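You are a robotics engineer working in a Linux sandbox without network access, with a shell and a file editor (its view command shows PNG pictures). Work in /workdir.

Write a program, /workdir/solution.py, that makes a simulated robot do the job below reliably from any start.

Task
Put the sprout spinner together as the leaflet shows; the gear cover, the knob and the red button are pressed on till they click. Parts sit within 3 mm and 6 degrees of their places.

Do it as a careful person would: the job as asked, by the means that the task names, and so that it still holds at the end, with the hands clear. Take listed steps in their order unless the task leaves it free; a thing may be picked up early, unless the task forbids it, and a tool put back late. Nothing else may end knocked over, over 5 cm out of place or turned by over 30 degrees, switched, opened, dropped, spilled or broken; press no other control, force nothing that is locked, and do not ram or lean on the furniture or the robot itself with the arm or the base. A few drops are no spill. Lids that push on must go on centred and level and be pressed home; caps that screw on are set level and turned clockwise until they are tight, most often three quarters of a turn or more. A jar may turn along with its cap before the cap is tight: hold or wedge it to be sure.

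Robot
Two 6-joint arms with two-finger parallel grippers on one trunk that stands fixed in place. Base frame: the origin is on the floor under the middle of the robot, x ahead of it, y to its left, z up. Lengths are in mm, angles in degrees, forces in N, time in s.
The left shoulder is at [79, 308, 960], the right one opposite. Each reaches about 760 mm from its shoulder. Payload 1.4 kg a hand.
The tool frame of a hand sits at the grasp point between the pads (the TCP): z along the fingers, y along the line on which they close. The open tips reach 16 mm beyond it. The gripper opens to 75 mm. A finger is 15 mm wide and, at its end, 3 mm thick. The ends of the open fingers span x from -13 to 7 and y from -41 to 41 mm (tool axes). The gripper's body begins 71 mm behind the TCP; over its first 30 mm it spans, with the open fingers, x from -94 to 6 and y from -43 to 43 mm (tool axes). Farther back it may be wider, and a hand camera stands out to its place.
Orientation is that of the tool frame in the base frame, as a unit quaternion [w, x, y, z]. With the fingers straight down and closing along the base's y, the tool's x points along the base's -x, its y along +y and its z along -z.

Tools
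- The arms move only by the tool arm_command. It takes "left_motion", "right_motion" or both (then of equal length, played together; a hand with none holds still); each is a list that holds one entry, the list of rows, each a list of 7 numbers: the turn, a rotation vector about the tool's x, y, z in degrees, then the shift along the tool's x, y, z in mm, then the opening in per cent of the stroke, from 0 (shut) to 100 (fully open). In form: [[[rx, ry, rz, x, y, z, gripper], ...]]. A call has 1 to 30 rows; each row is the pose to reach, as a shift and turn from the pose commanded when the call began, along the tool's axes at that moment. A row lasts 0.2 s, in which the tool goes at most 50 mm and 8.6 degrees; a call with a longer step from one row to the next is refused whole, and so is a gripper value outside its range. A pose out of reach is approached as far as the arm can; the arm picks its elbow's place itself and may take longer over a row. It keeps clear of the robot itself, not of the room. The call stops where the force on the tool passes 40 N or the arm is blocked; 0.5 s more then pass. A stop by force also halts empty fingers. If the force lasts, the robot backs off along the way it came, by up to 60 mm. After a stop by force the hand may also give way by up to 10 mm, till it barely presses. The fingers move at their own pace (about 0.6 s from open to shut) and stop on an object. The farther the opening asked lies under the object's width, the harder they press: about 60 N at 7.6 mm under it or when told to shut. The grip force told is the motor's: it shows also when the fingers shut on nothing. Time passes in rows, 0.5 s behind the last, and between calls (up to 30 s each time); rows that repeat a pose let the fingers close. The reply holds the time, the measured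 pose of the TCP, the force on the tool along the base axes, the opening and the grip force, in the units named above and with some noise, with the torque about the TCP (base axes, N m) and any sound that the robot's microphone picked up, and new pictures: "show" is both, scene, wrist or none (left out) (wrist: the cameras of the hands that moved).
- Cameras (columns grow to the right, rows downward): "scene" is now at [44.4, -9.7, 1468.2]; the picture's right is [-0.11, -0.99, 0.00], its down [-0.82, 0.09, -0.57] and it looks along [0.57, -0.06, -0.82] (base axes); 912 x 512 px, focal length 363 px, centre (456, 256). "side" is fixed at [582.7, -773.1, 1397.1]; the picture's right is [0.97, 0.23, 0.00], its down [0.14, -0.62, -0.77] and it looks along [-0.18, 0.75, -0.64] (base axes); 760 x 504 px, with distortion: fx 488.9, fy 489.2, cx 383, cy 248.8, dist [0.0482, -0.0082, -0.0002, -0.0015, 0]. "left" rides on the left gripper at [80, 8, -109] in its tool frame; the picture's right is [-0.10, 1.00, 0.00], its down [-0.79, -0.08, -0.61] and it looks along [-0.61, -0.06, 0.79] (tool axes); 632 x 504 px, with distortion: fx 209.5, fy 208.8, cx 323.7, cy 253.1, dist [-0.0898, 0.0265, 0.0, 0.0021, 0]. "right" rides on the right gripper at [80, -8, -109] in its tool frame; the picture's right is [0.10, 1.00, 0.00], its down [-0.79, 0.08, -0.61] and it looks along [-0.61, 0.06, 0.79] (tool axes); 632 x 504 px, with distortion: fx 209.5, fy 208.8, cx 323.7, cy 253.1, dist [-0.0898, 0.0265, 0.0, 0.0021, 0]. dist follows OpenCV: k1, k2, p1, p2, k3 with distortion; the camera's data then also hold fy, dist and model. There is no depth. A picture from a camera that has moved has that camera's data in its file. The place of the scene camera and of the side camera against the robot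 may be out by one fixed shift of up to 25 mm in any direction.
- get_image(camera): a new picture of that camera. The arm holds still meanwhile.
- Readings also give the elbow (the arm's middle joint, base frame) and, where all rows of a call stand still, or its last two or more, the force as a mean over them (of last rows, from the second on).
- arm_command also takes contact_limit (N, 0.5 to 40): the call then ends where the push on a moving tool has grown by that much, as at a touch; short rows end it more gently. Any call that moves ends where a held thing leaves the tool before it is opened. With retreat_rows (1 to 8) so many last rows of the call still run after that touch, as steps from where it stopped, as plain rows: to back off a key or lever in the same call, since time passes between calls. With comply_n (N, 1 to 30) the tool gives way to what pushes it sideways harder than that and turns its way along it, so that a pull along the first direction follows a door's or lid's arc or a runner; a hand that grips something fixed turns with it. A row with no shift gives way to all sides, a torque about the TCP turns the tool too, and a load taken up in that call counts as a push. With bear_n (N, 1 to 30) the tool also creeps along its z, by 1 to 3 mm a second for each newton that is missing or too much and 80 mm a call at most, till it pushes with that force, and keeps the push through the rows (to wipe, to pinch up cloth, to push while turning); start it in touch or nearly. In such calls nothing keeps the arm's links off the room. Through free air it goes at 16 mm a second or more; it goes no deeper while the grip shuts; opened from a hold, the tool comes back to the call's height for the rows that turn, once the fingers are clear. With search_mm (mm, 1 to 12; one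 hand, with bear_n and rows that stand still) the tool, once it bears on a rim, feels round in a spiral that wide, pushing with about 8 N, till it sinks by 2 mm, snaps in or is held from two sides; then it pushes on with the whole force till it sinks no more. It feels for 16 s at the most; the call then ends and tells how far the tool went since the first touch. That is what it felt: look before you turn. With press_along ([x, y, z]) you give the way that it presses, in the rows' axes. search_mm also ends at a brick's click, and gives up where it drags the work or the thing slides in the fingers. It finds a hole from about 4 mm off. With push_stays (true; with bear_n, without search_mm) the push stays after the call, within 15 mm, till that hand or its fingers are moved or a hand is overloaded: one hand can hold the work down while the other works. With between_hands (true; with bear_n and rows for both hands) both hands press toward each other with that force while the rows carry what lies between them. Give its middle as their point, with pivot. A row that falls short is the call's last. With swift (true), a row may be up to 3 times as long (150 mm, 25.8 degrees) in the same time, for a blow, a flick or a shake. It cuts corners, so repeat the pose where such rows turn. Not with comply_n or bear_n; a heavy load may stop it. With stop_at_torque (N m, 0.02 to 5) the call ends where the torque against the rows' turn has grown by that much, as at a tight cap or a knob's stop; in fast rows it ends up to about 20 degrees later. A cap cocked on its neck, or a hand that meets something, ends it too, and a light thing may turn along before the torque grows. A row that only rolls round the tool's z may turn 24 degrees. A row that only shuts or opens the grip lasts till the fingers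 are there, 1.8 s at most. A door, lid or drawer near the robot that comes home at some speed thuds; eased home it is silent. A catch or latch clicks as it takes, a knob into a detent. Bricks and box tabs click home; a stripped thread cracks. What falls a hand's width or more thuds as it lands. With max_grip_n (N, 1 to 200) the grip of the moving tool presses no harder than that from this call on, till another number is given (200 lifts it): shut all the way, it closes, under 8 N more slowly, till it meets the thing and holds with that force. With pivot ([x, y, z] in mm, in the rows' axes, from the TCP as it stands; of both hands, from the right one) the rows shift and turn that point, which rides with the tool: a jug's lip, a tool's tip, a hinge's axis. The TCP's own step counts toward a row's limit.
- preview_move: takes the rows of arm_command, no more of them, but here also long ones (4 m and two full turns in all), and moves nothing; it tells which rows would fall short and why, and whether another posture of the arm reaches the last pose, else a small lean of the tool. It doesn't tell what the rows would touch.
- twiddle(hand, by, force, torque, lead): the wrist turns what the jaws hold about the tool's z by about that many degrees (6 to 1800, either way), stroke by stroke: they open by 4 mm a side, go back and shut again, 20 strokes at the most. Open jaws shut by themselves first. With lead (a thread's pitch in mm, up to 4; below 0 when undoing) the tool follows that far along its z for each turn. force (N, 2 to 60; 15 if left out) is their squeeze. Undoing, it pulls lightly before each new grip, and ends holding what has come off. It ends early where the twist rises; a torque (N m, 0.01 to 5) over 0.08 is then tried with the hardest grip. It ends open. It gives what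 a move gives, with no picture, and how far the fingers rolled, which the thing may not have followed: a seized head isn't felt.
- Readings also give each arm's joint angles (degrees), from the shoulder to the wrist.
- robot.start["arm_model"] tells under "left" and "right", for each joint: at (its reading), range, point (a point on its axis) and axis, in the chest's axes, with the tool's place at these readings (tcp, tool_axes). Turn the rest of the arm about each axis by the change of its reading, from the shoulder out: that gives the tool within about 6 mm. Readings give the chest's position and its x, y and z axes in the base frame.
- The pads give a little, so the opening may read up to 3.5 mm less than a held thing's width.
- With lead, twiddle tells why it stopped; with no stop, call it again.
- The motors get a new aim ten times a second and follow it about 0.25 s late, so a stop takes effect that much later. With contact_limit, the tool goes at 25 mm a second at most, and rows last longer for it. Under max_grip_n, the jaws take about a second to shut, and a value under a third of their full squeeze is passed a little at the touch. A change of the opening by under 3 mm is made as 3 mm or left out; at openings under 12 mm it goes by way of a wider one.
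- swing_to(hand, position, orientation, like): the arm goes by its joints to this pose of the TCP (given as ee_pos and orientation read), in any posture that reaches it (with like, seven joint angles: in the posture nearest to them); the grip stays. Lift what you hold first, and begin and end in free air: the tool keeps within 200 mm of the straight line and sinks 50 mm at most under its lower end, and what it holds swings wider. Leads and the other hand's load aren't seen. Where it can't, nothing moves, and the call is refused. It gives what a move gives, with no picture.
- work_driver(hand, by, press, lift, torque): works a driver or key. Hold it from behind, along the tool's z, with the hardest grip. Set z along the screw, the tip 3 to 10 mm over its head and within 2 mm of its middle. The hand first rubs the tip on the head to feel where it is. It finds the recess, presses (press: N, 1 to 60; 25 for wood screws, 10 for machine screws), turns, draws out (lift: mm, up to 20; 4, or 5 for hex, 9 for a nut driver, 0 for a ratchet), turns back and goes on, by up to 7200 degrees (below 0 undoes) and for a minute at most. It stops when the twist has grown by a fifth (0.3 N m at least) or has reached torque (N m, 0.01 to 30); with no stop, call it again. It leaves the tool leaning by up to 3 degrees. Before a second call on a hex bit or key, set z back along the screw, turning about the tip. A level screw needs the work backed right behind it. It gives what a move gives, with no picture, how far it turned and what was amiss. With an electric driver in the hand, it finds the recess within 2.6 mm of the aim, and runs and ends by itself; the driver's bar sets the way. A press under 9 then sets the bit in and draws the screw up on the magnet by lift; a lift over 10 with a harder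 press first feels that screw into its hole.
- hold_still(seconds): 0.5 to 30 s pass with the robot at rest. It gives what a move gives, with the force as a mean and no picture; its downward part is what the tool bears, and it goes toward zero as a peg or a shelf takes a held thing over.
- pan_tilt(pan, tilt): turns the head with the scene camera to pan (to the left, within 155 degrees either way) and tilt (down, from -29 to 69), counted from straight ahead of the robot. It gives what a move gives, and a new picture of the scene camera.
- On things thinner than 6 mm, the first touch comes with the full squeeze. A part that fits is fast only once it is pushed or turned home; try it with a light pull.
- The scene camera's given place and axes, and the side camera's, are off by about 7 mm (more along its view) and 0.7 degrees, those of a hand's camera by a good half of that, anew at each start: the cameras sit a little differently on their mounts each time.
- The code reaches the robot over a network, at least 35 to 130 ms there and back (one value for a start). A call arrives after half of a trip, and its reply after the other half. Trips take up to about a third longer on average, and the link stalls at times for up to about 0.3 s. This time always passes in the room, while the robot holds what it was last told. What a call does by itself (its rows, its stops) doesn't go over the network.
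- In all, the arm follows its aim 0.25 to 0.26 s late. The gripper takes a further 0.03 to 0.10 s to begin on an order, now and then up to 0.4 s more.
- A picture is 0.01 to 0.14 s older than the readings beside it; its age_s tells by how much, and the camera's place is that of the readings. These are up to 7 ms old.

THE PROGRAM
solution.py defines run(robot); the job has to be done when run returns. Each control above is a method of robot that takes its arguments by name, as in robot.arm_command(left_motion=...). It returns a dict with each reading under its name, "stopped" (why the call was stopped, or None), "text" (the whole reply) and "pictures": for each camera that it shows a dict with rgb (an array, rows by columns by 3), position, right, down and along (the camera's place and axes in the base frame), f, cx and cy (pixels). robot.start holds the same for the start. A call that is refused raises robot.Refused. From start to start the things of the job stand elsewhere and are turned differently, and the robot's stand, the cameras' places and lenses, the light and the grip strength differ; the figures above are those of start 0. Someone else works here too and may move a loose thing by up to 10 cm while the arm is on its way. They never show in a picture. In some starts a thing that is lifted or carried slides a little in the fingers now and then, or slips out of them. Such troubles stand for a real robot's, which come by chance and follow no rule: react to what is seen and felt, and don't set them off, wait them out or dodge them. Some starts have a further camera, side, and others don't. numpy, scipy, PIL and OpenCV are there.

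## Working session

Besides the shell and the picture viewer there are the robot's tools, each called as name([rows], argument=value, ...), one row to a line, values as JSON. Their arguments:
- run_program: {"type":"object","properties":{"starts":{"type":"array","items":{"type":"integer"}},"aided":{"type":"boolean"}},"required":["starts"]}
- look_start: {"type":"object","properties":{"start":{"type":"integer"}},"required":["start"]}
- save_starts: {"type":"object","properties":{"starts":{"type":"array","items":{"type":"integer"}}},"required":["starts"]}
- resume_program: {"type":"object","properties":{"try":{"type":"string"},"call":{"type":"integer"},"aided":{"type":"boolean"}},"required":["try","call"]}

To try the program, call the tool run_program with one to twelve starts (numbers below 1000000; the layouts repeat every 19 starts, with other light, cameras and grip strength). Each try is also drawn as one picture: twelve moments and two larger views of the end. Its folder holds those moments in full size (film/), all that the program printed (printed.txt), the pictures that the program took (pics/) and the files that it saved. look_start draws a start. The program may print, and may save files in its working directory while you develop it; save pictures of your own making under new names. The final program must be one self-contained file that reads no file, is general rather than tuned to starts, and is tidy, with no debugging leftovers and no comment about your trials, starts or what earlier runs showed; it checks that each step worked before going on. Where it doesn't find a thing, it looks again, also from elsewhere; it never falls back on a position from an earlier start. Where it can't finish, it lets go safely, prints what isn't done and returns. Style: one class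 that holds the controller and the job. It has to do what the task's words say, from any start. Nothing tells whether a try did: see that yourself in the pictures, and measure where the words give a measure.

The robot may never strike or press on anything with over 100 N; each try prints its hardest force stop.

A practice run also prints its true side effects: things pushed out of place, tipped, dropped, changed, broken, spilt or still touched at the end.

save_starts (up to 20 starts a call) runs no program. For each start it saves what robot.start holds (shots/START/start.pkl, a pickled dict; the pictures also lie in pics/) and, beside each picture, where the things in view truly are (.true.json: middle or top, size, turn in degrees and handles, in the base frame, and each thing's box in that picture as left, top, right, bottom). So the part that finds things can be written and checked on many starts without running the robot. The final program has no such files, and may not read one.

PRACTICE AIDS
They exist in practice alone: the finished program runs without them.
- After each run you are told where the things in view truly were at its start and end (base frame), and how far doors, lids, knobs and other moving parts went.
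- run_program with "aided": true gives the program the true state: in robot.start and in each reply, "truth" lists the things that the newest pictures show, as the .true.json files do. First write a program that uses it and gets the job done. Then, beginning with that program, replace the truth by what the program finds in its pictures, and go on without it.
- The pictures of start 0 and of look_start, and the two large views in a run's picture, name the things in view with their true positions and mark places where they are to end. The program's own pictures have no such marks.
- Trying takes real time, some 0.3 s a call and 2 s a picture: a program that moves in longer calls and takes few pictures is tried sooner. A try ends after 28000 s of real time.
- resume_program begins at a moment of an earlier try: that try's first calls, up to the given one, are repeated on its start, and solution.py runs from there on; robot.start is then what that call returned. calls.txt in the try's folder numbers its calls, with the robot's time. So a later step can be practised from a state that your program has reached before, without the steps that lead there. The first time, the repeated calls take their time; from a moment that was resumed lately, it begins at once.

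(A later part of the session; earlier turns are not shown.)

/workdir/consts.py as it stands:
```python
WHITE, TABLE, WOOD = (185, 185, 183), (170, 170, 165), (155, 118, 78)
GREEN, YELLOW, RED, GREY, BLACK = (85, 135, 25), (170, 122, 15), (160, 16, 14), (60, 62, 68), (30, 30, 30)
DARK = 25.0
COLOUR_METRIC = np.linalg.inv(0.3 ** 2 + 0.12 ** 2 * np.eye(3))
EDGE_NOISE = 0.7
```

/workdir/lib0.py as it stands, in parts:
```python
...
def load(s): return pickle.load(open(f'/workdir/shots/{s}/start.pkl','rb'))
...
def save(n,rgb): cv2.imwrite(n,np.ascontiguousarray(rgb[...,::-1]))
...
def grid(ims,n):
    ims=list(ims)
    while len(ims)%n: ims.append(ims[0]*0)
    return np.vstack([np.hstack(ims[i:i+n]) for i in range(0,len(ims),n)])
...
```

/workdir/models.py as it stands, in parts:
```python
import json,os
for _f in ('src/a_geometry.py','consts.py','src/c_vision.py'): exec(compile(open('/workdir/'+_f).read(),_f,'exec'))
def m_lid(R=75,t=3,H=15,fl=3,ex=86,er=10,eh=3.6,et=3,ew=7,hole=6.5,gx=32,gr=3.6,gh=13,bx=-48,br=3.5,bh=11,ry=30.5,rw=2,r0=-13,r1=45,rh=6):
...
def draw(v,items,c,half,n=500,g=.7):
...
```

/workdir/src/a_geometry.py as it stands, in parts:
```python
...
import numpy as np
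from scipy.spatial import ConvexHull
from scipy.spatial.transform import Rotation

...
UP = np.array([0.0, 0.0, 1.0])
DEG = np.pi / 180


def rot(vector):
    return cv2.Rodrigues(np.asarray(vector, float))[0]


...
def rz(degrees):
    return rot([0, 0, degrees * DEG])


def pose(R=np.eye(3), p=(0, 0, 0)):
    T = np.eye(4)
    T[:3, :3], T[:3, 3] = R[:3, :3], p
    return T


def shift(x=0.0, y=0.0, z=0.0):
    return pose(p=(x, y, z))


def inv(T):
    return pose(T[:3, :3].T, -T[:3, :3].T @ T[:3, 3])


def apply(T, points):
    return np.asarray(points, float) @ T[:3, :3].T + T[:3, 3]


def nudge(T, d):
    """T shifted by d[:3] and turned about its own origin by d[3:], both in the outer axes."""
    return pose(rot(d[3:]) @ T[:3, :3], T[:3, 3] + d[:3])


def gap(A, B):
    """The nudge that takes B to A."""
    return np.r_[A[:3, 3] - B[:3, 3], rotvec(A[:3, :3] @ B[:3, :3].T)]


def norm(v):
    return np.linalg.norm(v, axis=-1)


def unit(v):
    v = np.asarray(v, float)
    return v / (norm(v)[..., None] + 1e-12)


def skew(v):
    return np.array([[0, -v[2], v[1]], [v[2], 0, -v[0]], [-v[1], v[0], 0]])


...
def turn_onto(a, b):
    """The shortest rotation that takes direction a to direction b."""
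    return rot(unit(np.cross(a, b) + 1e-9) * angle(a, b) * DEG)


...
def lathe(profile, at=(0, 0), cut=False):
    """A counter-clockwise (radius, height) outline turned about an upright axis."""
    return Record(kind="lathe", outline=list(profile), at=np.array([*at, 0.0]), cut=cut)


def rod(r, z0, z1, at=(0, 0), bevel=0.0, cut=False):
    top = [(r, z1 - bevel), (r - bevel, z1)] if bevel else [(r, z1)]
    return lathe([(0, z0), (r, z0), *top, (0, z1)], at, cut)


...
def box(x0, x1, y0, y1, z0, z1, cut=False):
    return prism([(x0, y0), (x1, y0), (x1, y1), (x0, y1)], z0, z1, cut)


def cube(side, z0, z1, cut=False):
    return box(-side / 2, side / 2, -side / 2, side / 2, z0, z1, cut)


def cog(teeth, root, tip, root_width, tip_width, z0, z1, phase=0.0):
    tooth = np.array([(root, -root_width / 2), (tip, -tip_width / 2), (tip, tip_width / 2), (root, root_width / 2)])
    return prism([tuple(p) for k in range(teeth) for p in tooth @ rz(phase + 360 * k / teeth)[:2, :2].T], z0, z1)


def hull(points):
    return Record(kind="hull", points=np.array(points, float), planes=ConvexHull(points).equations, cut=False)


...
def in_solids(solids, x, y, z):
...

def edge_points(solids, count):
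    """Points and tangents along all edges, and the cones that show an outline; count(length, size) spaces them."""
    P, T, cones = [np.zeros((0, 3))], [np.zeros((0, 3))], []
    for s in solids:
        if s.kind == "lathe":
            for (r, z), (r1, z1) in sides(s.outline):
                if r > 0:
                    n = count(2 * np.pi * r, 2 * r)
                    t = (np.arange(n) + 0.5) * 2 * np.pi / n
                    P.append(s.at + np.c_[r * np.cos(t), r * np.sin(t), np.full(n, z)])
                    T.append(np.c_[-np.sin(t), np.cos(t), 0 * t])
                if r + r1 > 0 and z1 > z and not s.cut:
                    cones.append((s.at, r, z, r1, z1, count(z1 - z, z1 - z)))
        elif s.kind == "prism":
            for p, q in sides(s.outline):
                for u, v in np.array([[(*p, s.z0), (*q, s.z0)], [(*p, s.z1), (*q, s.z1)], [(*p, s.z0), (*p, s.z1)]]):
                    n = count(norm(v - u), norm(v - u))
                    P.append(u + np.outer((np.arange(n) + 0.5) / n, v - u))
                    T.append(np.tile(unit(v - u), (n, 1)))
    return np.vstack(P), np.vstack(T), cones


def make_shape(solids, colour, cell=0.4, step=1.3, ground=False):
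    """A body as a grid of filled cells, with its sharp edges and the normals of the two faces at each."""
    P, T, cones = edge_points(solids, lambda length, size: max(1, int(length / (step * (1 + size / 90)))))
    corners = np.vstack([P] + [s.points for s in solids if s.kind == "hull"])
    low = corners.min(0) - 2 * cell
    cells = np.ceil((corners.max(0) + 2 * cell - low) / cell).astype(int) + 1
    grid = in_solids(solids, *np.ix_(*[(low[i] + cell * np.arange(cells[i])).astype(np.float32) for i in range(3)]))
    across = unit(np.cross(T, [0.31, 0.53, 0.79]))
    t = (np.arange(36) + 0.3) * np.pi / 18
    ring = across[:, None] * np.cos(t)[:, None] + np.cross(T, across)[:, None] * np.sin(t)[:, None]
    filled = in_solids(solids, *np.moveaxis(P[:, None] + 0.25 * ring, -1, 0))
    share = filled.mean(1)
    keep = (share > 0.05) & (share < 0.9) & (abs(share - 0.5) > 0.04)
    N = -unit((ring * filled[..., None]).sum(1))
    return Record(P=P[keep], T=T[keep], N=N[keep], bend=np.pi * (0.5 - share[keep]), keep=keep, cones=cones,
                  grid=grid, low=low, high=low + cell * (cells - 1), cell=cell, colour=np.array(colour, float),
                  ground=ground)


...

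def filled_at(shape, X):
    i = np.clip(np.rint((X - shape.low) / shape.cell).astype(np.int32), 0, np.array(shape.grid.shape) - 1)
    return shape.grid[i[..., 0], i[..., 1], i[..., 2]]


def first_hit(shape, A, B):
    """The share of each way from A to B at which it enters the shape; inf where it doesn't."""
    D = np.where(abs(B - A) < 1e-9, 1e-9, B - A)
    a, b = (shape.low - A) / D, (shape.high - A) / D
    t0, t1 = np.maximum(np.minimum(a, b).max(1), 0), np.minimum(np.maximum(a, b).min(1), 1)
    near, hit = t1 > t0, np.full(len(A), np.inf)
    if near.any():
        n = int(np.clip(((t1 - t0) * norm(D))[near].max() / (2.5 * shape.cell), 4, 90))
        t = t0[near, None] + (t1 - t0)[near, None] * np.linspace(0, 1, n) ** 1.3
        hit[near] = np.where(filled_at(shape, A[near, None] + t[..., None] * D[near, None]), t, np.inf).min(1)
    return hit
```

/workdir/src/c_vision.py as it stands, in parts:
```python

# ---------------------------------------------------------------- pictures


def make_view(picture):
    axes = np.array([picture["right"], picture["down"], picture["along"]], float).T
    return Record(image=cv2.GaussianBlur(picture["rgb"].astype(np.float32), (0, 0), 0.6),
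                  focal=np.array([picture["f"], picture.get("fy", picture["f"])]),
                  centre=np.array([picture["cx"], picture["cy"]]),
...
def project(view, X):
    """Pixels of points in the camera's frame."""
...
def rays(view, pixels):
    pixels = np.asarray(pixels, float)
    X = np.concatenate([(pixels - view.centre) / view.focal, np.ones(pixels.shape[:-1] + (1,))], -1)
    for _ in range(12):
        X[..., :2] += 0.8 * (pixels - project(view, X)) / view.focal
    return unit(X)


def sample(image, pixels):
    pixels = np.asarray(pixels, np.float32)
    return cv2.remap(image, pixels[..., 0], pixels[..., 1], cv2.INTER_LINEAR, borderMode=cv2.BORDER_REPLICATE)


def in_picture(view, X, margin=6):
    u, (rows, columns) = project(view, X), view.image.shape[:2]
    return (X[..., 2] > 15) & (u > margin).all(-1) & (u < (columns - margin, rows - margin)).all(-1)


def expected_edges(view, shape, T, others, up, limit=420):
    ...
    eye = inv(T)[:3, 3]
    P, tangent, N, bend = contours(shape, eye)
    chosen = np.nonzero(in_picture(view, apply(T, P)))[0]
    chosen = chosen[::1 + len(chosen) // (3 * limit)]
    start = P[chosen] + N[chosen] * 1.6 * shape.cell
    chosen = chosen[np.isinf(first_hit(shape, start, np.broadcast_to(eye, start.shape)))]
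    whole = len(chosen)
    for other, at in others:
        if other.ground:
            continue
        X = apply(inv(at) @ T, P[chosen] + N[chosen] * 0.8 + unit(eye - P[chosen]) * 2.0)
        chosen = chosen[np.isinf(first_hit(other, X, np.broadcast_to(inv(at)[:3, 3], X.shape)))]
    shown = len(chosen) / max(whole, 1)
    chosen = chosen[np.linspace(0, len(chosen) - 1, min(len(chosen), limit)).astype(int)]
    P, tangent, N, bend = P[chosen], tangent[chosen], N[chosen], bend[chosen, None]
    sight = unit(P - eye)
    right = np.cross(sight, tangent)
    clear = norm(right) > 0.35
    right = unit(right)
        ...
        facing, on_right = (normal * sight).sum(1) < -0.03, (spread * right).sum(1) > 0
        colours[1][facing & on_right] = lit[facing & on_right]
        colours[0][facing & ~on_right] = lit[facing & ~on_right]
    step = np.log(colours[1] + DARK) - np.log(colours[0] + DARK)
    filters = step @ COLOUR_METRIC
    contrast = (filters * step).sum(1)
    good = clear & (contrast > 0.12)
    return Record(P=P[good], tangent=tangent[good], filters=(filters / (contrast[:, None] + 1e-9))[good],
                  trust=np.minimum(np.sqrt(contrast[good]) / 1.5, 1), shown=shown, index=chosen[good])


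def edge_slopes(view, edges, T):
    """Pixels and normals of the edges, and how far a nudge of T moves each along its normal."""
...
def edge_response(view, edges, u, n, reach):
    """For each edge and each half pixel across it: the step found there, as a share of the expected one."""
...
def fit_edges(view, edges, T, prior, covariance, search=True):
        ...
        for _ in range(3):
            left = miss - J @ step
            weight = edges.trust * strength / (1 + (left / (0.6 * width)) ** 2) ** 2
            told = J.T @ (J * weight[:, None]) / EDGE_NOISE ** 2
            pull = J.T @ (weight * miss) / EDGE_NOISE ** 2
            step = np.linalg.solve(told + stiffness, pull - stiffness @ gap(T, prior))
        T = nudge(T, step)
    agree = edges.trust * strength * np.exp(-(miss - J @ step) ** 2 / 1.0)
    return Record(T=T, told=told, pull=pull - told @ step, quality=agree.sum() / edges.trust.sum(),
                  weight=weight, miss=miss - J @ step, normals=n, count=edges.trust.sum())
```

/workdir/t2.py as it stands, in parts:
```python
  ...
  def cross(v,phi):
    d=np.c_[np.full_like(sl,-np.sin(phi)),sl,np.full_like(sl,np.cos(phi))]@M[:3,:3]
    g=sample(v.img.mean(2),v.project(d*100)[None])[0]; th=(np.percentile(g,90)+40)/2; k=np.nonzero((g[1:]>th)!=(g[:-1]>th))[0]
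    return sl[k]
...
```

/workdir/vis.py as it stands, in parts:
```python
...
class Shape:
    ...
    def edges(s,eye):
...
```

```bash
cd /workdir
export OMP_NUM_THREADS=1; cat > t14.py <<'EOF'
from lib0 import *; from models import *
S=pickle.load(open('runs/004_start2/shots.pkl','rb'))+pickle.load(open('runs/005_start18/shots.pkl','rb'))
views,Ws,W0=pickle.load(open('v/views2.pkl','rb'))
ims=[]
for k,half in (('knob',22),('button',18),('small',20),('large',32),('crank',42),('cover',55)):
    L=[]
    for a in views:
        if k not in Ws[a.s]: continue
        v=make_view(a.o['pictures'][a.h]); T=inv(a.C)@Ws[a.s][k]
        c=apply(T,[21 if k=='crank' else 0,0,10])
        if in_picture(v,c,40): L.append((norm(c),len(L),v,c))
    L.sort(key=lambda x:x[0])
    for d,_,v,c in L[:6]: ims.append(draw(v,[],c,half,260))
save('v/a.png',grid(ims,6))
EOF
python3 t14.py
```

```text
(no output)
```

View /workdir/v/a.png

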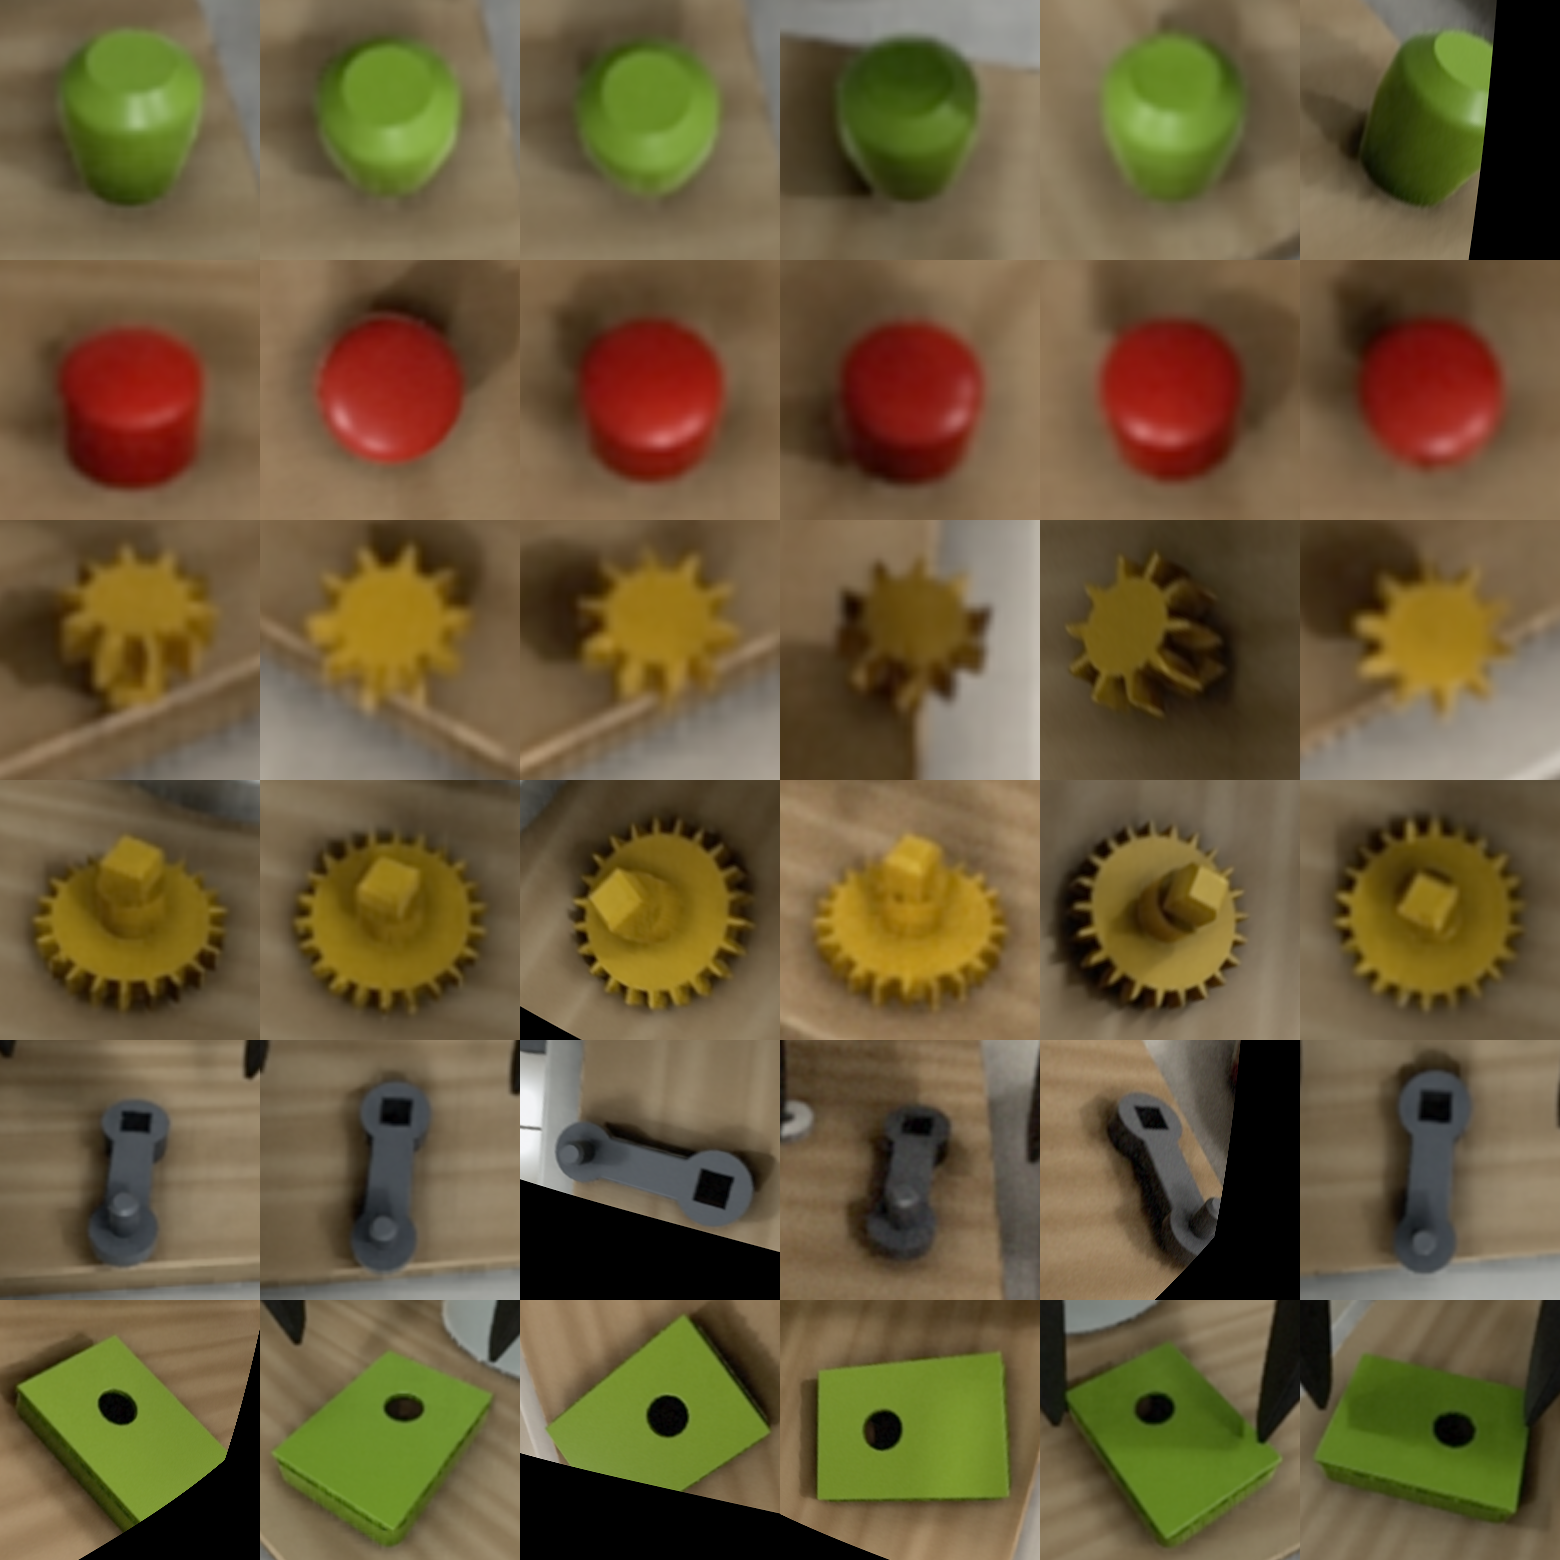

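```bash
cd /workdir; mkdir -p old; cp src/a_geometry.py src/c_vision.py old/; sed -i "s#('src/a_geometry.py','consts.py','src/c_vision.py')#('old/a_geometry.py','consts.py','old/c_vision.py')#" models.py
python3 - <<'EOF'
s=open('src/a_geometry.py').read()
s=s.replace("from scipy.spatial import ConvexHull\n","from scipy.ndimage import distance_transform_edt\nfrom scipy.spatial import ConvexHull\n")
s=s.replace('''def norm(v):''','''def carry(lever):
    """Turns the nudge of a body into that of a point at this lever."""
    return np.block([[np.eye(3), -skew(lever)], [np.zeros((3, 3)), np.eye(3)]])


def twice(T):
    return np.kron(np.eye(2), T[:3, :3])


def doubt(across, along, tilt, spin):
    """The covariance of a nudge, from its spread across and along z in mm, and off and about z in degrees."""
    return np.diag([across, across, along, tilt * DEG, tilt * DEG, spin * DEG]) ** 2


def norm(v):''')
s=s.replace('''def make_shape(solids, colour, cell=0.4, step=1.3, ground=False):
    """A body as a grid of filled cells, with its sharp edges and the normals of the two faces at each."""
    P, T, cones = edge_points(solids, lambda length, size: max(1, int(length / (step * (1 + size / 90)))))
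    corners = np.vstack([P] + [s.points for s in solids if s.kind == "hull"])
    low = corners.min(0) - 2 * cell
    cells = np.ceil((corners.max(0) + 2 * cell - low) / cell).astype(int) + 1
    grid = in_solids(solids, *np.ix_(*[(low[i] + cell * np.arange(cells[i])).astype(np.float32) for i in range(3)]))
''','''def make_grid(solids, cell, border):
    corners = np.vstack([edge_points(solids, 1.0)[0]] + [s.points for s in solids if s.kind == "hull"])
    low = corners.min(0) - border
    steps = [np.arange(a, b + cell, cell, dtype=np.float32) for a, b in zip(low, corners.max(0) + border)]
    return Record(grid=in_solids(solids, *np.ix_(*steps)), low=low, high=np.array([s[-1] for s in steps]), cell=cell)


def make_field(solids, cell):
    """The distance from a body, for each cell near it."""
    field = make_grid(solids, cell, FAR + cell / 2)
    field.grid = np.minimum(cell * (distance_transform_edt(~field.grid) - 0.5), FAR).astype(np.float16)
    return field


def make_shape(solids, colour, cell, marks=None):
    """A body as filled cells, with the sharp edges of all or the marked solids and the faces that meet at each."""
    P, T, cones = edge_points(marks or solids, 1.3)
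''')
s=s.replace('''    return Record(P=P[keep], T=T[keep], N=N[keep], bend=np.pi * (0.5 - share[keep]), keep=keep, cones=cones,
                  grid=grid, low=low, high=low + cell * (cells - 1), cell=cell, colour=np.array(colour, float),
                  ground=ground)''','''    return Record(P=P[keep], T=T[keep], N=N[keep], bend=np.pi * (0.5 - share[keep]), cones=cones,
                  colour=np.array(colour, float), **vars(make_grid(solids, cell, 2 * cell)))''')
s=s.replace('''def edge_points(solids, count):
    """Points and tangents along all edges, and the cones that show an outline; count(length, size) spaces them."""
    P, T, cones''','''def edge_points(solids, step):
    """Points and tangents along all edges, wider apart on large ones, and the cones that show an outline."""
    def count(length, size):
        return max(1, int(length / (step * (1 + size / 90))))

    P, T, cones''')
s=s.replace("def filled_at(","def value_at(").replace("np.where(filled_at(","np.where(value_at(")
s=s.replace("DEG = np.pi / 180\n","DEG = np.pi / 180\nFAR = 24.0\n")
open('src/a_geometry.py','w').write(s)
EOF
cat > src/b_parts.py <<'EOF'


# ---------------------------------------------------------------- the parts (origin: the middle of the foot)

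WHITE, TABLE, WOOD, BLACK = (185, 185, 183), (170, 170, 165), (155, 118, 78), (30, 30, 30)
COLOURS = {"white": WHITE, "green": (85, 135, 25), "yellow": (170, 122, 15), "red": (160, 16, 14), "grey": (60, 62, 68)}
BOARD = np.array([150.0, 400.0, 16.0])
RING = lathe([(5.6, 0), (13.8, 0), (13.8, 15.6), (5.6, 15.6)], at=(-85, -130))
TIP = 16.0
SMALL_PITCH, LARGE_PITCH = 360 / 10, 360 / 22


def grips(point, across, width, depths, cost=0.0, spins=(0, 180), spare=14.0):
    """Tool poses that pinch a part at this point from every side, with the tips that deep beyond it."""
    y = unit(across)
    first = unit(np.cross(y, [0.6, 0.8, 0]) if abs(y[2]) > 0.9 else y * y[2] - UP)
    found = []
    for spin in spins:
        for side in (-1, 1):
            for pitch in range(0, 360, 10):
                z = rot(y * pitch * DEG) @ first
                R = np.c_[np.cross(side * y, z), side * y, z]
                found += [Record(G=pose(rz(spin)) @ pose(R, point - z * (TIP - depth)), width=width,
                                 opening=min(width + spare, 75.0), cost=cost + 0.25 * (max(depths) - depth))
                          for depth in depths]
    return found


def make_part(solids, tint, cell, holds, spot, keys=(), clear=(), symmetry=None):
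    """spot: radius and height of its patch of colour; keys: (solids, turns) that tell how it is turned."""
    shape = make_shape(solids, COLOURS[tint], cell)
    cloud = edge_points([*solids, *clear], 2.5)[0]
    filled = np.argwhere(shape.grid)
    centre = (shape.low + shape.high) / 2
    return Record(shape=shape, tint=tint, holds=holds, spot=spot, symmetry=symmetry, centre=centre, cloud=cloud,
                  radius=norm(cloud - centre).max(), hull=cloud[ConvexHull(cloud).vertices],
                  inner=shape.low + cell * filled[np.random.RandomState(0).randint(len(filled), size=200)],
                  field=make_field([*solids, *clear], 1.5 if cell > 0.7 else 1.0), usable=None,
                  keys=[(make_shape(solids, COLOURS[tint], cell, marks), spins) for marks, spins in keys])


def make_parts():
    half, whole, X, Y = range(0, 180, 15), range(0, 360, 15), (1, 0, 0), (0, 1, 0)
    lugs = [solid for s in (-1, 1) for solid in (box(s * 74.4, s * 97, -12, 12, 72.6, 76),
                                                 rod(2.9, 76, 87, (s * 86.6, 0), bevel=1))]
    ears = [solid for s in (-1, 1) for solid in (box(s * 73, s * 86.4, -7.3, 7.3, 0, 4.5), rod(9.9, 0, 4.5, (s * 86.4, 0)),
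                                                 rod(3.3, 0, 4.5, (s * 86.4, 0), cut=True))]
    posts = [rod(3.6, 4, 14, (31.8, 0)), rod(3.5, 4, 11.2, (-47.3, 0)),
             *[box(-12.2, 43.5, s * 29.2, s * 32.3, 4, 8.9) for s in (-1, 1)]]
    socket = cube(8.9, 9.2, 19, cut=True)
    small_teeth, small_shaft = cog(10, 7.7, 11.7, 3.6, 1.7, 14.5, 21), cube(8, 0, 14.5)
    large_teeth, large_shaft = cog(22, 19.7, 23.9, 2.8, 1.5, 0, 7.6, LARGE_PITCH / 2), cube(10, 19.6, 30)
    cover_hole = rod(7.9, 13, 15, (10.3, 0), cut=True)
    return {
        "bowl": make_part(
            [rod(64, 0, 3.7), rod(13.9, 3.7, 7.2), rod(4.9, 7.2, 18.5, bevel=1.5), *lugs], "white", 0.8,
            grips((72.5, 0, 68), (1, 0, -0.14), 3, (6,), spins=whole, spare=20), (62, 3),
            keys=[(lugs, range(-90, 90, 4))], clear=[lathe([(61, 3), (64, 0), (75, 76), (72, 76)])], symmetry=180),
        "basket": make_part(
            [lathe([(5, 0), (48.7, 0), (61.5, 49.2), (63.2, 49.2), (63.2, 54), (59, 54), (46.7, 4.3), (9.2, 4.3),
                    (9.2, 13.7), (5, 13.7)])], "green", 0.8,
            grips((0, 0, 11), X, 18.4, (2, 4), spins=half), (60, 35)),
        "plate": make_part(
            [lathe([(0, 0), (58.6, 0), (58.6, 5.4), (63, 5.4), (63, 9.2), (11, 9.2), (11, 19), (0, 19)]), socket],
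            "grey", 0.6, grips((0, 0, 15.5), X, 22, (2, 4), spins=half), (60, 8),
            keys=[([socket], range(-45, 45, 5))], symmetry=90),
        "lid": make_part(
            [lathe([(7, 0), (75, 0), (75, 15), (72, 15), (72, 4), (7, 4)]), *ears, *posts], "white", 0.5,
            grips((73.5, 0, 11.5), X, 3, (3, 5), spins=whole, spare=16), (73, 8),
            keys=[(ears + posts, range(-180, 180, 4))], symmetry=360),
        "small gear": make_part(
            [small_teeth, small_shaft], "yellow", 0.25,
            grips((0, 0, 18.5), Y, 22.8, (1, 2.5), spins=range(0, 180, 36)), (11, 16),
            keys=[([small_teeth], range(-18, 18, 4)), ([small_shaft], SMALL_PITCH * np.arange(-2, 3))], symmetry=180),
        "large gear": make_part(
            [large_teeth, rod(6.9, 7.6, 19.6), large_shaft, rod(4, 0, 11, cut=True)], "yellow", 0.3,
            grips((0, 0, 15), X, 14, (2, 4.5), spins=half), (22, 8),
            keys=[([large_teeth], range(-8, 8, 2)), ([large_shaft], LARGE_PITCH * np.arange(-5, 6))], symmetry=180),
        "gear cover": make_part(
            [box(-40, 40, -29, 29, 0, 15), box(-38, 38, -27, 27, 0, 13, cut=True), cover_hole], "green", 0.4,
            grips((0, 0, 11.5), Y, 58, (2, 4), spins=(0,), spare=17), (30, 12),
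            keys=[([cover_hole], (0, 180))], symmetry=360),
        "crank": make_part(
            [rod(12, 0, 11.7), box(0, 44, -6.7, 6.7, 5.9, 11.7), rod(9.9, 5.9, 11.7, (43.9, 0)),
             rod(3.8, 11.7, 23, (43.9, 0)), cube(10.6, 0, 11.7, cut=True)], "grey", 0.3,
            grips((0, 0, 7), Y, 24, (2, 4), spins=range(-45, 46, 15))
            + grips((22, 0, 8.5), Y, 13.4, (3, 5), cost=1, spins=(0,)), (13, 9), symmetry=360),
        "knob": make_part(
            [lathe([(4, 0), (8.5, 0), (11.5, 21), (7.7, 26), (0, 26), (0, 12), (4, 12)])], "green", 0.3,
            grips((0, 0, 18), X, 23, (4, 7), spins=half), (11, 14)),
        "button": make_part(
            [lathe([(3.7, 0), (9.8, 0), (9.8, 12.2), (8.8, 15), (0, 15), (0, 9), (3.7, 9)])], "red", 0.3,
            grips((0, 0, 9), X, 19.6, (2.5, 5), spins=half), (9, 8)),
    }


def seat(on, at, entry, click=False):
    """Where a part belongs on another, and how far above that it first meets it."""
    return Record(on=on, T=shift(*at), entry=entry, click=click)


SEATS = {
    "basket": seat("bowl", (0, 0, 7.2), 11.3),
    "plate": seat("bowl", (0, 0, 55.8), 5.4),
    "lid": seat("bowl", (0, 0, 76), 11),
    "small gear": seat("lid", (0, 0, -10.5), 14.5),
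    "large gear": seat("lid", (31.8, 0, 4), 10),
    "gear cover": seat("lid", (21.5, 0, 4), 17, click=True),
    "crank": seat("large gear", (0, 0, 19.6), 10.4),
    "knob": seat("crank", (43.9, 0, 11.7), 11.3, click=True),
    "button": seat("lid", (-47.3, 0, 4), 7.2, click=True),
}


# ---------------------------------------------------------------- the hand (tool frame)

FINGER = [(16, -6, 3), (8, -11, 4), (0, -18, 5), (-14, -30, 7.6), (-37, -50, 17), (-60, -70, 28)]


def finger_shape(side):
    """A finger as it hides things, from its rows of height, front edge and thickness."""
    rows = [[(x, side * y, z + 1.5) for x in (front - 1.5, 8.5) for y in (-0.8, thick + 1.5)] for z, front, thick in FINGER]
    return make_shape([hull(a + b) for a, b in zip(rows, rows[1:])], BLACK, 0.8)


def hand_cloud(opening):
    """Points on the hand and wrist, each with the room that it needs."""
    heights, fronts, thicks = np.array(FINGER[::-1], float).T
    points = []
    for z in (16, 13.5, 11, 8, 5, 1.5, -2, -6, -10, -15, -20, -26, -32, -39, -46, -53, -60):
        front, thick, room = np.interp(z, heights, fronts), np.interp(z, heights, thicks), np.clip((4 - z) / 16, 0, 4)
        points += [(x, side * (opening / 2 + y), z, room)
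                   for x in np.linspace(front, 7, 5) for y in (0.3, thick) for side in (-1, 1)]
    points += [(x, y, z, 7) for x in np.linspace(-94, 6, 7) for y in np.linspace(-43, 43, 6) for z in (-68, -100)]
    points += [(-44 + 42 * np.cos(t), 42 * np.sin(t), z, 10) for t in np.arange(10) * np.pi / 5 for z in (-130, -165, -200)]
    points += [(x, 0, -124, 14) for x in (10, 28, 46, 64)] + [(88, y, -120, 27) for y in (-8, 8)]
    return np.array(points)


def finger_edges(opening):
    """The fingers' outline as the hand's own camera sees it against a wall, each line with the finger on its right."""
    tip, knee, root = (6.1, 2.86, 13.46), (6.3, 7.59, -13.76), (6.6, 19.2, -42)
    rear, front, far = (5, 0.3, 14), (-7.7, -0.05, 11.5), (-50.25, 2.44, -36.9)
    P, tangent = [], []
    for a, b, n in ((knee, tip, 16), (root, knee, 16), (front, far, 16), (rear, front, 3), (tip, rear, 2)):
        for side in (-1, 1):
            u, v = (np.add([a, b], (0, opening / 2, 0)) * (1, side, 1))[::side]
            P.append(u + np.outer(np.linspace(0.12, 0.88, n), v - u))
            tangent += [unit(v - u)] * n
    return Record(P=np.vstack(P), tangent=np.array(tangent), filters=np.full((len(tangent), 3), -0.3),
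                  trust=np.full(len(tangent), 2.0))
EOF
python3 - <<'EOF'
s=open('/workdir/src/c_vision.py').read()
s=s.replace('''# ---------------------------------------------------------------- pictures

''','''# ---------------------------------------------------------------- pictures

DARK = 25.0
COLOUR_METRIC = np.linalg.inv(0.3 ** 2 + 0.12 ** 2 * np.eye(3))
EDGE_NOISE = 0.7

''')
s=s.replace('''        if other.ground:
            continue
''','')
s=s.replace(", shown=shown, index=chosen[good])",", shown=shown)")
s=s.replace('''quality=agree.sum() / edges.trust.sum(),
                  weight=weight, miss=miss - J @ step, normals=n, count=edges.trust.sum())''','''quality=agree.sum() / edges.trust.sum())''')
s+='''

def edge_support(view, edges, T, blur):
    """How much of the expected steps the picture shows within about blur pixels of the edges."""
    u, n, _ = edge_slopes(view, edges, T)
    found = np.clip(edge_response(view, edges, u, n, 4), 0, 0.7)
    near = np.exp(-0.5 * (np.arange(-4, 4.1, 0.5) / blur) ** 2)
    return (found @ near / near.sum() * edges.trust).sum(), edges.trust.sum()


def white_level(image):
    """The colour that walls and the table have in this camera."""
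    pixels = image[::6, ::6].reshape(-1, 3) + 4
    bright, warm = pixels.mean(1), pixels[:, 0] / pixels[:, 2]
    chosen = (bright > np.percentile(bright, 55)) & (pixels.max(1) < 258)
    return np.median(pixels[chosen & (warm <= np.percentile(warm[chosen], 60))], 0)


def tint_masks(image, white):
    level = np.log(image / white.astype(np.float32) + 0.06)
    a, b, bright = level[..., 0] - level[..., 1], level[..., 1] - level[..., 2], (image / white).mean(2)
    plain = (abs(a + 0.02) < 0.1) & (abs(b) < 0.18)
    return {"green": (a < -0.04) & (b > 0.3), "yellow": (a > 0.05) & (a < 0.7) & (b > 0.62), "red": a > 0.8,
            "grey": plain & (bright < 0.48) & (bright > 0.06), "white": plain & (bright > 0.48),
            "wood": (a > 0.09) & (a < 0.45) & (b > 0.18) & (b < 0.62)}


def fit_board(view, T, covariance):
    """A rough pose of the board: wood lies within its outline and the white table around it."""
    side = cv2.GaussianBlur(view.tints["wood"].astype(np.float32) - view.tints["white"], (0, 0), 1.5)
    side[[0, -1]] = side[:, [0, -1]] = 0
    rim = np.array([(s, t) for s in (-1, 1) for t in np.linspace(-1, 1, 17)] + [(t, s) for s in (-1, 1) for t in np.linspace(-1, 1, 9)])
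    borders = np.array([-90, -40, -15, -5, 5, 15, 40])
    points = np.vstack([np.c_[rim * (BOARD[:2] + border), np.zeros(len(rim))] for border in borders])
    inside, dice, start, stiffness = np.repeat(-np.sign(borders), len(rim)), np.random.RandomState(0), T, np.linalg.inv(covariance)
    for _ in range(10):
        tries, levers = dice.randn(300, 6) @ np.linalg.cholesky(covariance).T, points @ T[:3, :3].T
        X = T[:3, 3] + levers + tries[:, None, :3] + np.cross(tries[:, None, 3:], levers)
        off = tries + gap(T, start)
        score = (sample(side, project(view, X)) * inside).mean(1) - 0.001 * ((off @ stiffness) * off).sum(1)
        best = tries[np.argsort(-score)[:30]]
        T, covariance = nudge(T, best.mean(0)), 0.25 * covariance + np.cov(best.T)
    return T


def patch_scores(view, mask, board, radius, height):
    """Places on the table, and how well a round patch of the mask shows at each."""
    x, y = np.meshgrid(np.arange(-260.0, 300, 2), np.arange(-640.0, 640, 2))
    places = np.stack([x, y, 0 * x], -1)
    top = sample(mask.astype(np.float32), project(view, apply(board, places + height * UP)))
    r = 2 * np.hypot(*np.mgrid[-50:51, -50:51])
    disc, around = r < radius, (r > radius + 7) & (r < radius + 22)
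    score = cv2.filter2D(top, -1, (disc / disc.sum() - 0.8 * around / around.sum()).astype(np.float32))
    return places, np.where((x > -BOARD[0] - 25) & (x < BOARD[0] + 40) & (abs(y) < 570), score, -1)


def outline_planes(view, mask, centre, radius):
    """Normals of planes through the camera that touch the patch of the mask nearest to centre, or None."""
    size = view.focal[0] * radius / norm(centre)
    joined = cv2.morphologyEx(mask.astype(np.uint8), cv2.MORPH_CLOSE, np.ones((3, 3), np.uint8))
    _, labels, stats, middles = cv2.connectedComponentsWithStats(cv2.morphologyEx(joined, cv2.MORPH_OPEN, np.ones((2, 2), np.uint8)))
    off = norm(middles - project(view, centre)) / (size + 25)
    merit = np.where(off < 1.5, np.minimum(stats[:, 4] / size ** 2, 1) * np.exp(-off ** 2), 0)[1:]
    if not len(merit) or merit.max() < 0.08:
        return None
    corners = cv2.convexHull(np.argwhere(labels == 1 + merit.argmax())[:, ::-1].astype(np.float32))[:, 0]
    sights = rays(view, corners - 0.5 + 0.3 * unit(corners - corners.mean(0)))
    axis = unit(sights.mean(0))
    t = np.arange(24) * np.pi / 12
    out = np.c_[np.cos(t), np.sin(t), 0 * t] @ turn_onto(UP, axis).T
    return unit(out - np.outer(((sights / (sights @ axis)[:, None]) @ out.T).max(0), axis))


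def fit_outlines(part, normals, offsets):
    """Poses at which the part touches these planes (normal . x = offset), each with its misfit in mm."""
    corners = part.hull[::1 + len(part.hull) // 160]

    def misfit(R):
        reach = offsets - np.concatenate([(normals @ some @ corners.T).max(2) for some in np.array_split(R, 1 + len(R) // 200)])
        weight = np.ones_like(reach)
        for _ in range(3):
            A = normals.T * weight[:, None]
            p = np.linalg.solve(A @ normals + 1e-6 * np.eye(3), A @ reach[..., None])[..., 0]
            weight = 1 / (1 + (reach - p @ normals.T) ** 2)
        return -np.log(weight).mean(1) ** 1, p

    n = np.arange(150)
    height, about = 1 - 2 * n / 149, n * 2.39996
    ups = np.c_[np.sqrt(1 - height ** 2) * np.cos(about), np.sqrt(1 - height ** 2) * np.sin(about), height]
    spins = range(0, 360, 15) if part.symmetry == 360 else [0]
    R = np.array([turn_onto(UP, up) for up in ups])[:, None] @ np.array([rz(spin) for spin in spins])
    R, dice, found = R.reshape(-1, 3, 3), np.random.RandomState(0), []
    cost = misfit(R)[0]
    for _ in range(6):
        best = R[cost.argmin()]
        like = (R * best).sum((1, 2)) > 2.5 if part.symmetry == 360 else R[:, :, 2] @ best[:, 2] > 0.75
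        cost[like] = np.inf
        for scale in (7, 4, 2, 1):
            tries = Rotation.from_rotvec(np.vstack([np.zeros(3), dice.randn(40, 3)]) * scale * DEG).as_matrix() @ best
            value, p = misfit(tries)
            best, entry = tries[value.argmin()], (np.sqrt(value.min()), pose(tries[value.argmin()], p[value.argmin()]))
        found.append(entry)
    return sorted(found, key=lambda entry: entry[0])
'''
s=s.replace(".mean(1) ** 1, p",".mean(1), p")
open('/workdir/src/c_vision.py','w').write(s)
EOF
cat > core.py <<'EOF'
import glob
for _f in sorted(glob.glob('/workdir/src/*.py')): exec(compile(open(_f).read(),_f,'exec'))
np.set_printoptions(suppress=True,linewidth=200,precision=2)
EOF
export OMP_NUM_THREADS=1; python3 -c "
from core import *; import time,resource
t=time.time(); P=make_parts(); print(time.time()-t, resource.getrusage(0).ru_maxrss/1e3)
for k,p in P.items(): print(k,len(p.holds),len(p.cloud),len(p.hull),len(p.shape.P),p.field.grid.shape,p.shape.grid.shape,p.radius.round(1),[len(s.P) for s,_ in p.keys])
print(len(hand_cloud(30)))"
```

```text
2.634371042251587 334.636
bowl 1728 635 128 713 (164, 134, 92) (248, 165, 114) 103.0 [300]
basket 1728 436 190 839 (119, 119, 70) (163, 163, 73) 68.7 []
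plate 1728 336 215 654 (176, 176, 69) (215, 215, 37) 63.2 [72]
lid 3456 648 132 1093 (243, 200, 65) (391, 305, 35) 96.7 [508]
small gear 720 192 72 396 (74, 73, 71) (99, 97, 89) 15.8 [320, 76]
large gear 1728 436 140 1002 (98, 98, 80) (164, 165, 106) 28.4 [836, 76]
gear cover 144 304 24 592 (130, 108, 65) (205, 150, 43) 49.8 [64]
crank 1152 210 64 310 (116, 74, 73) (225, 85, 82) 35.0 []
knob 1728 74 56 143 (73, 73, 76) (82, 82, 92) 15.6 []
button 1728 74 58 142 (70, 70, 65) (71, 71, 55) 12.5 []
460
```

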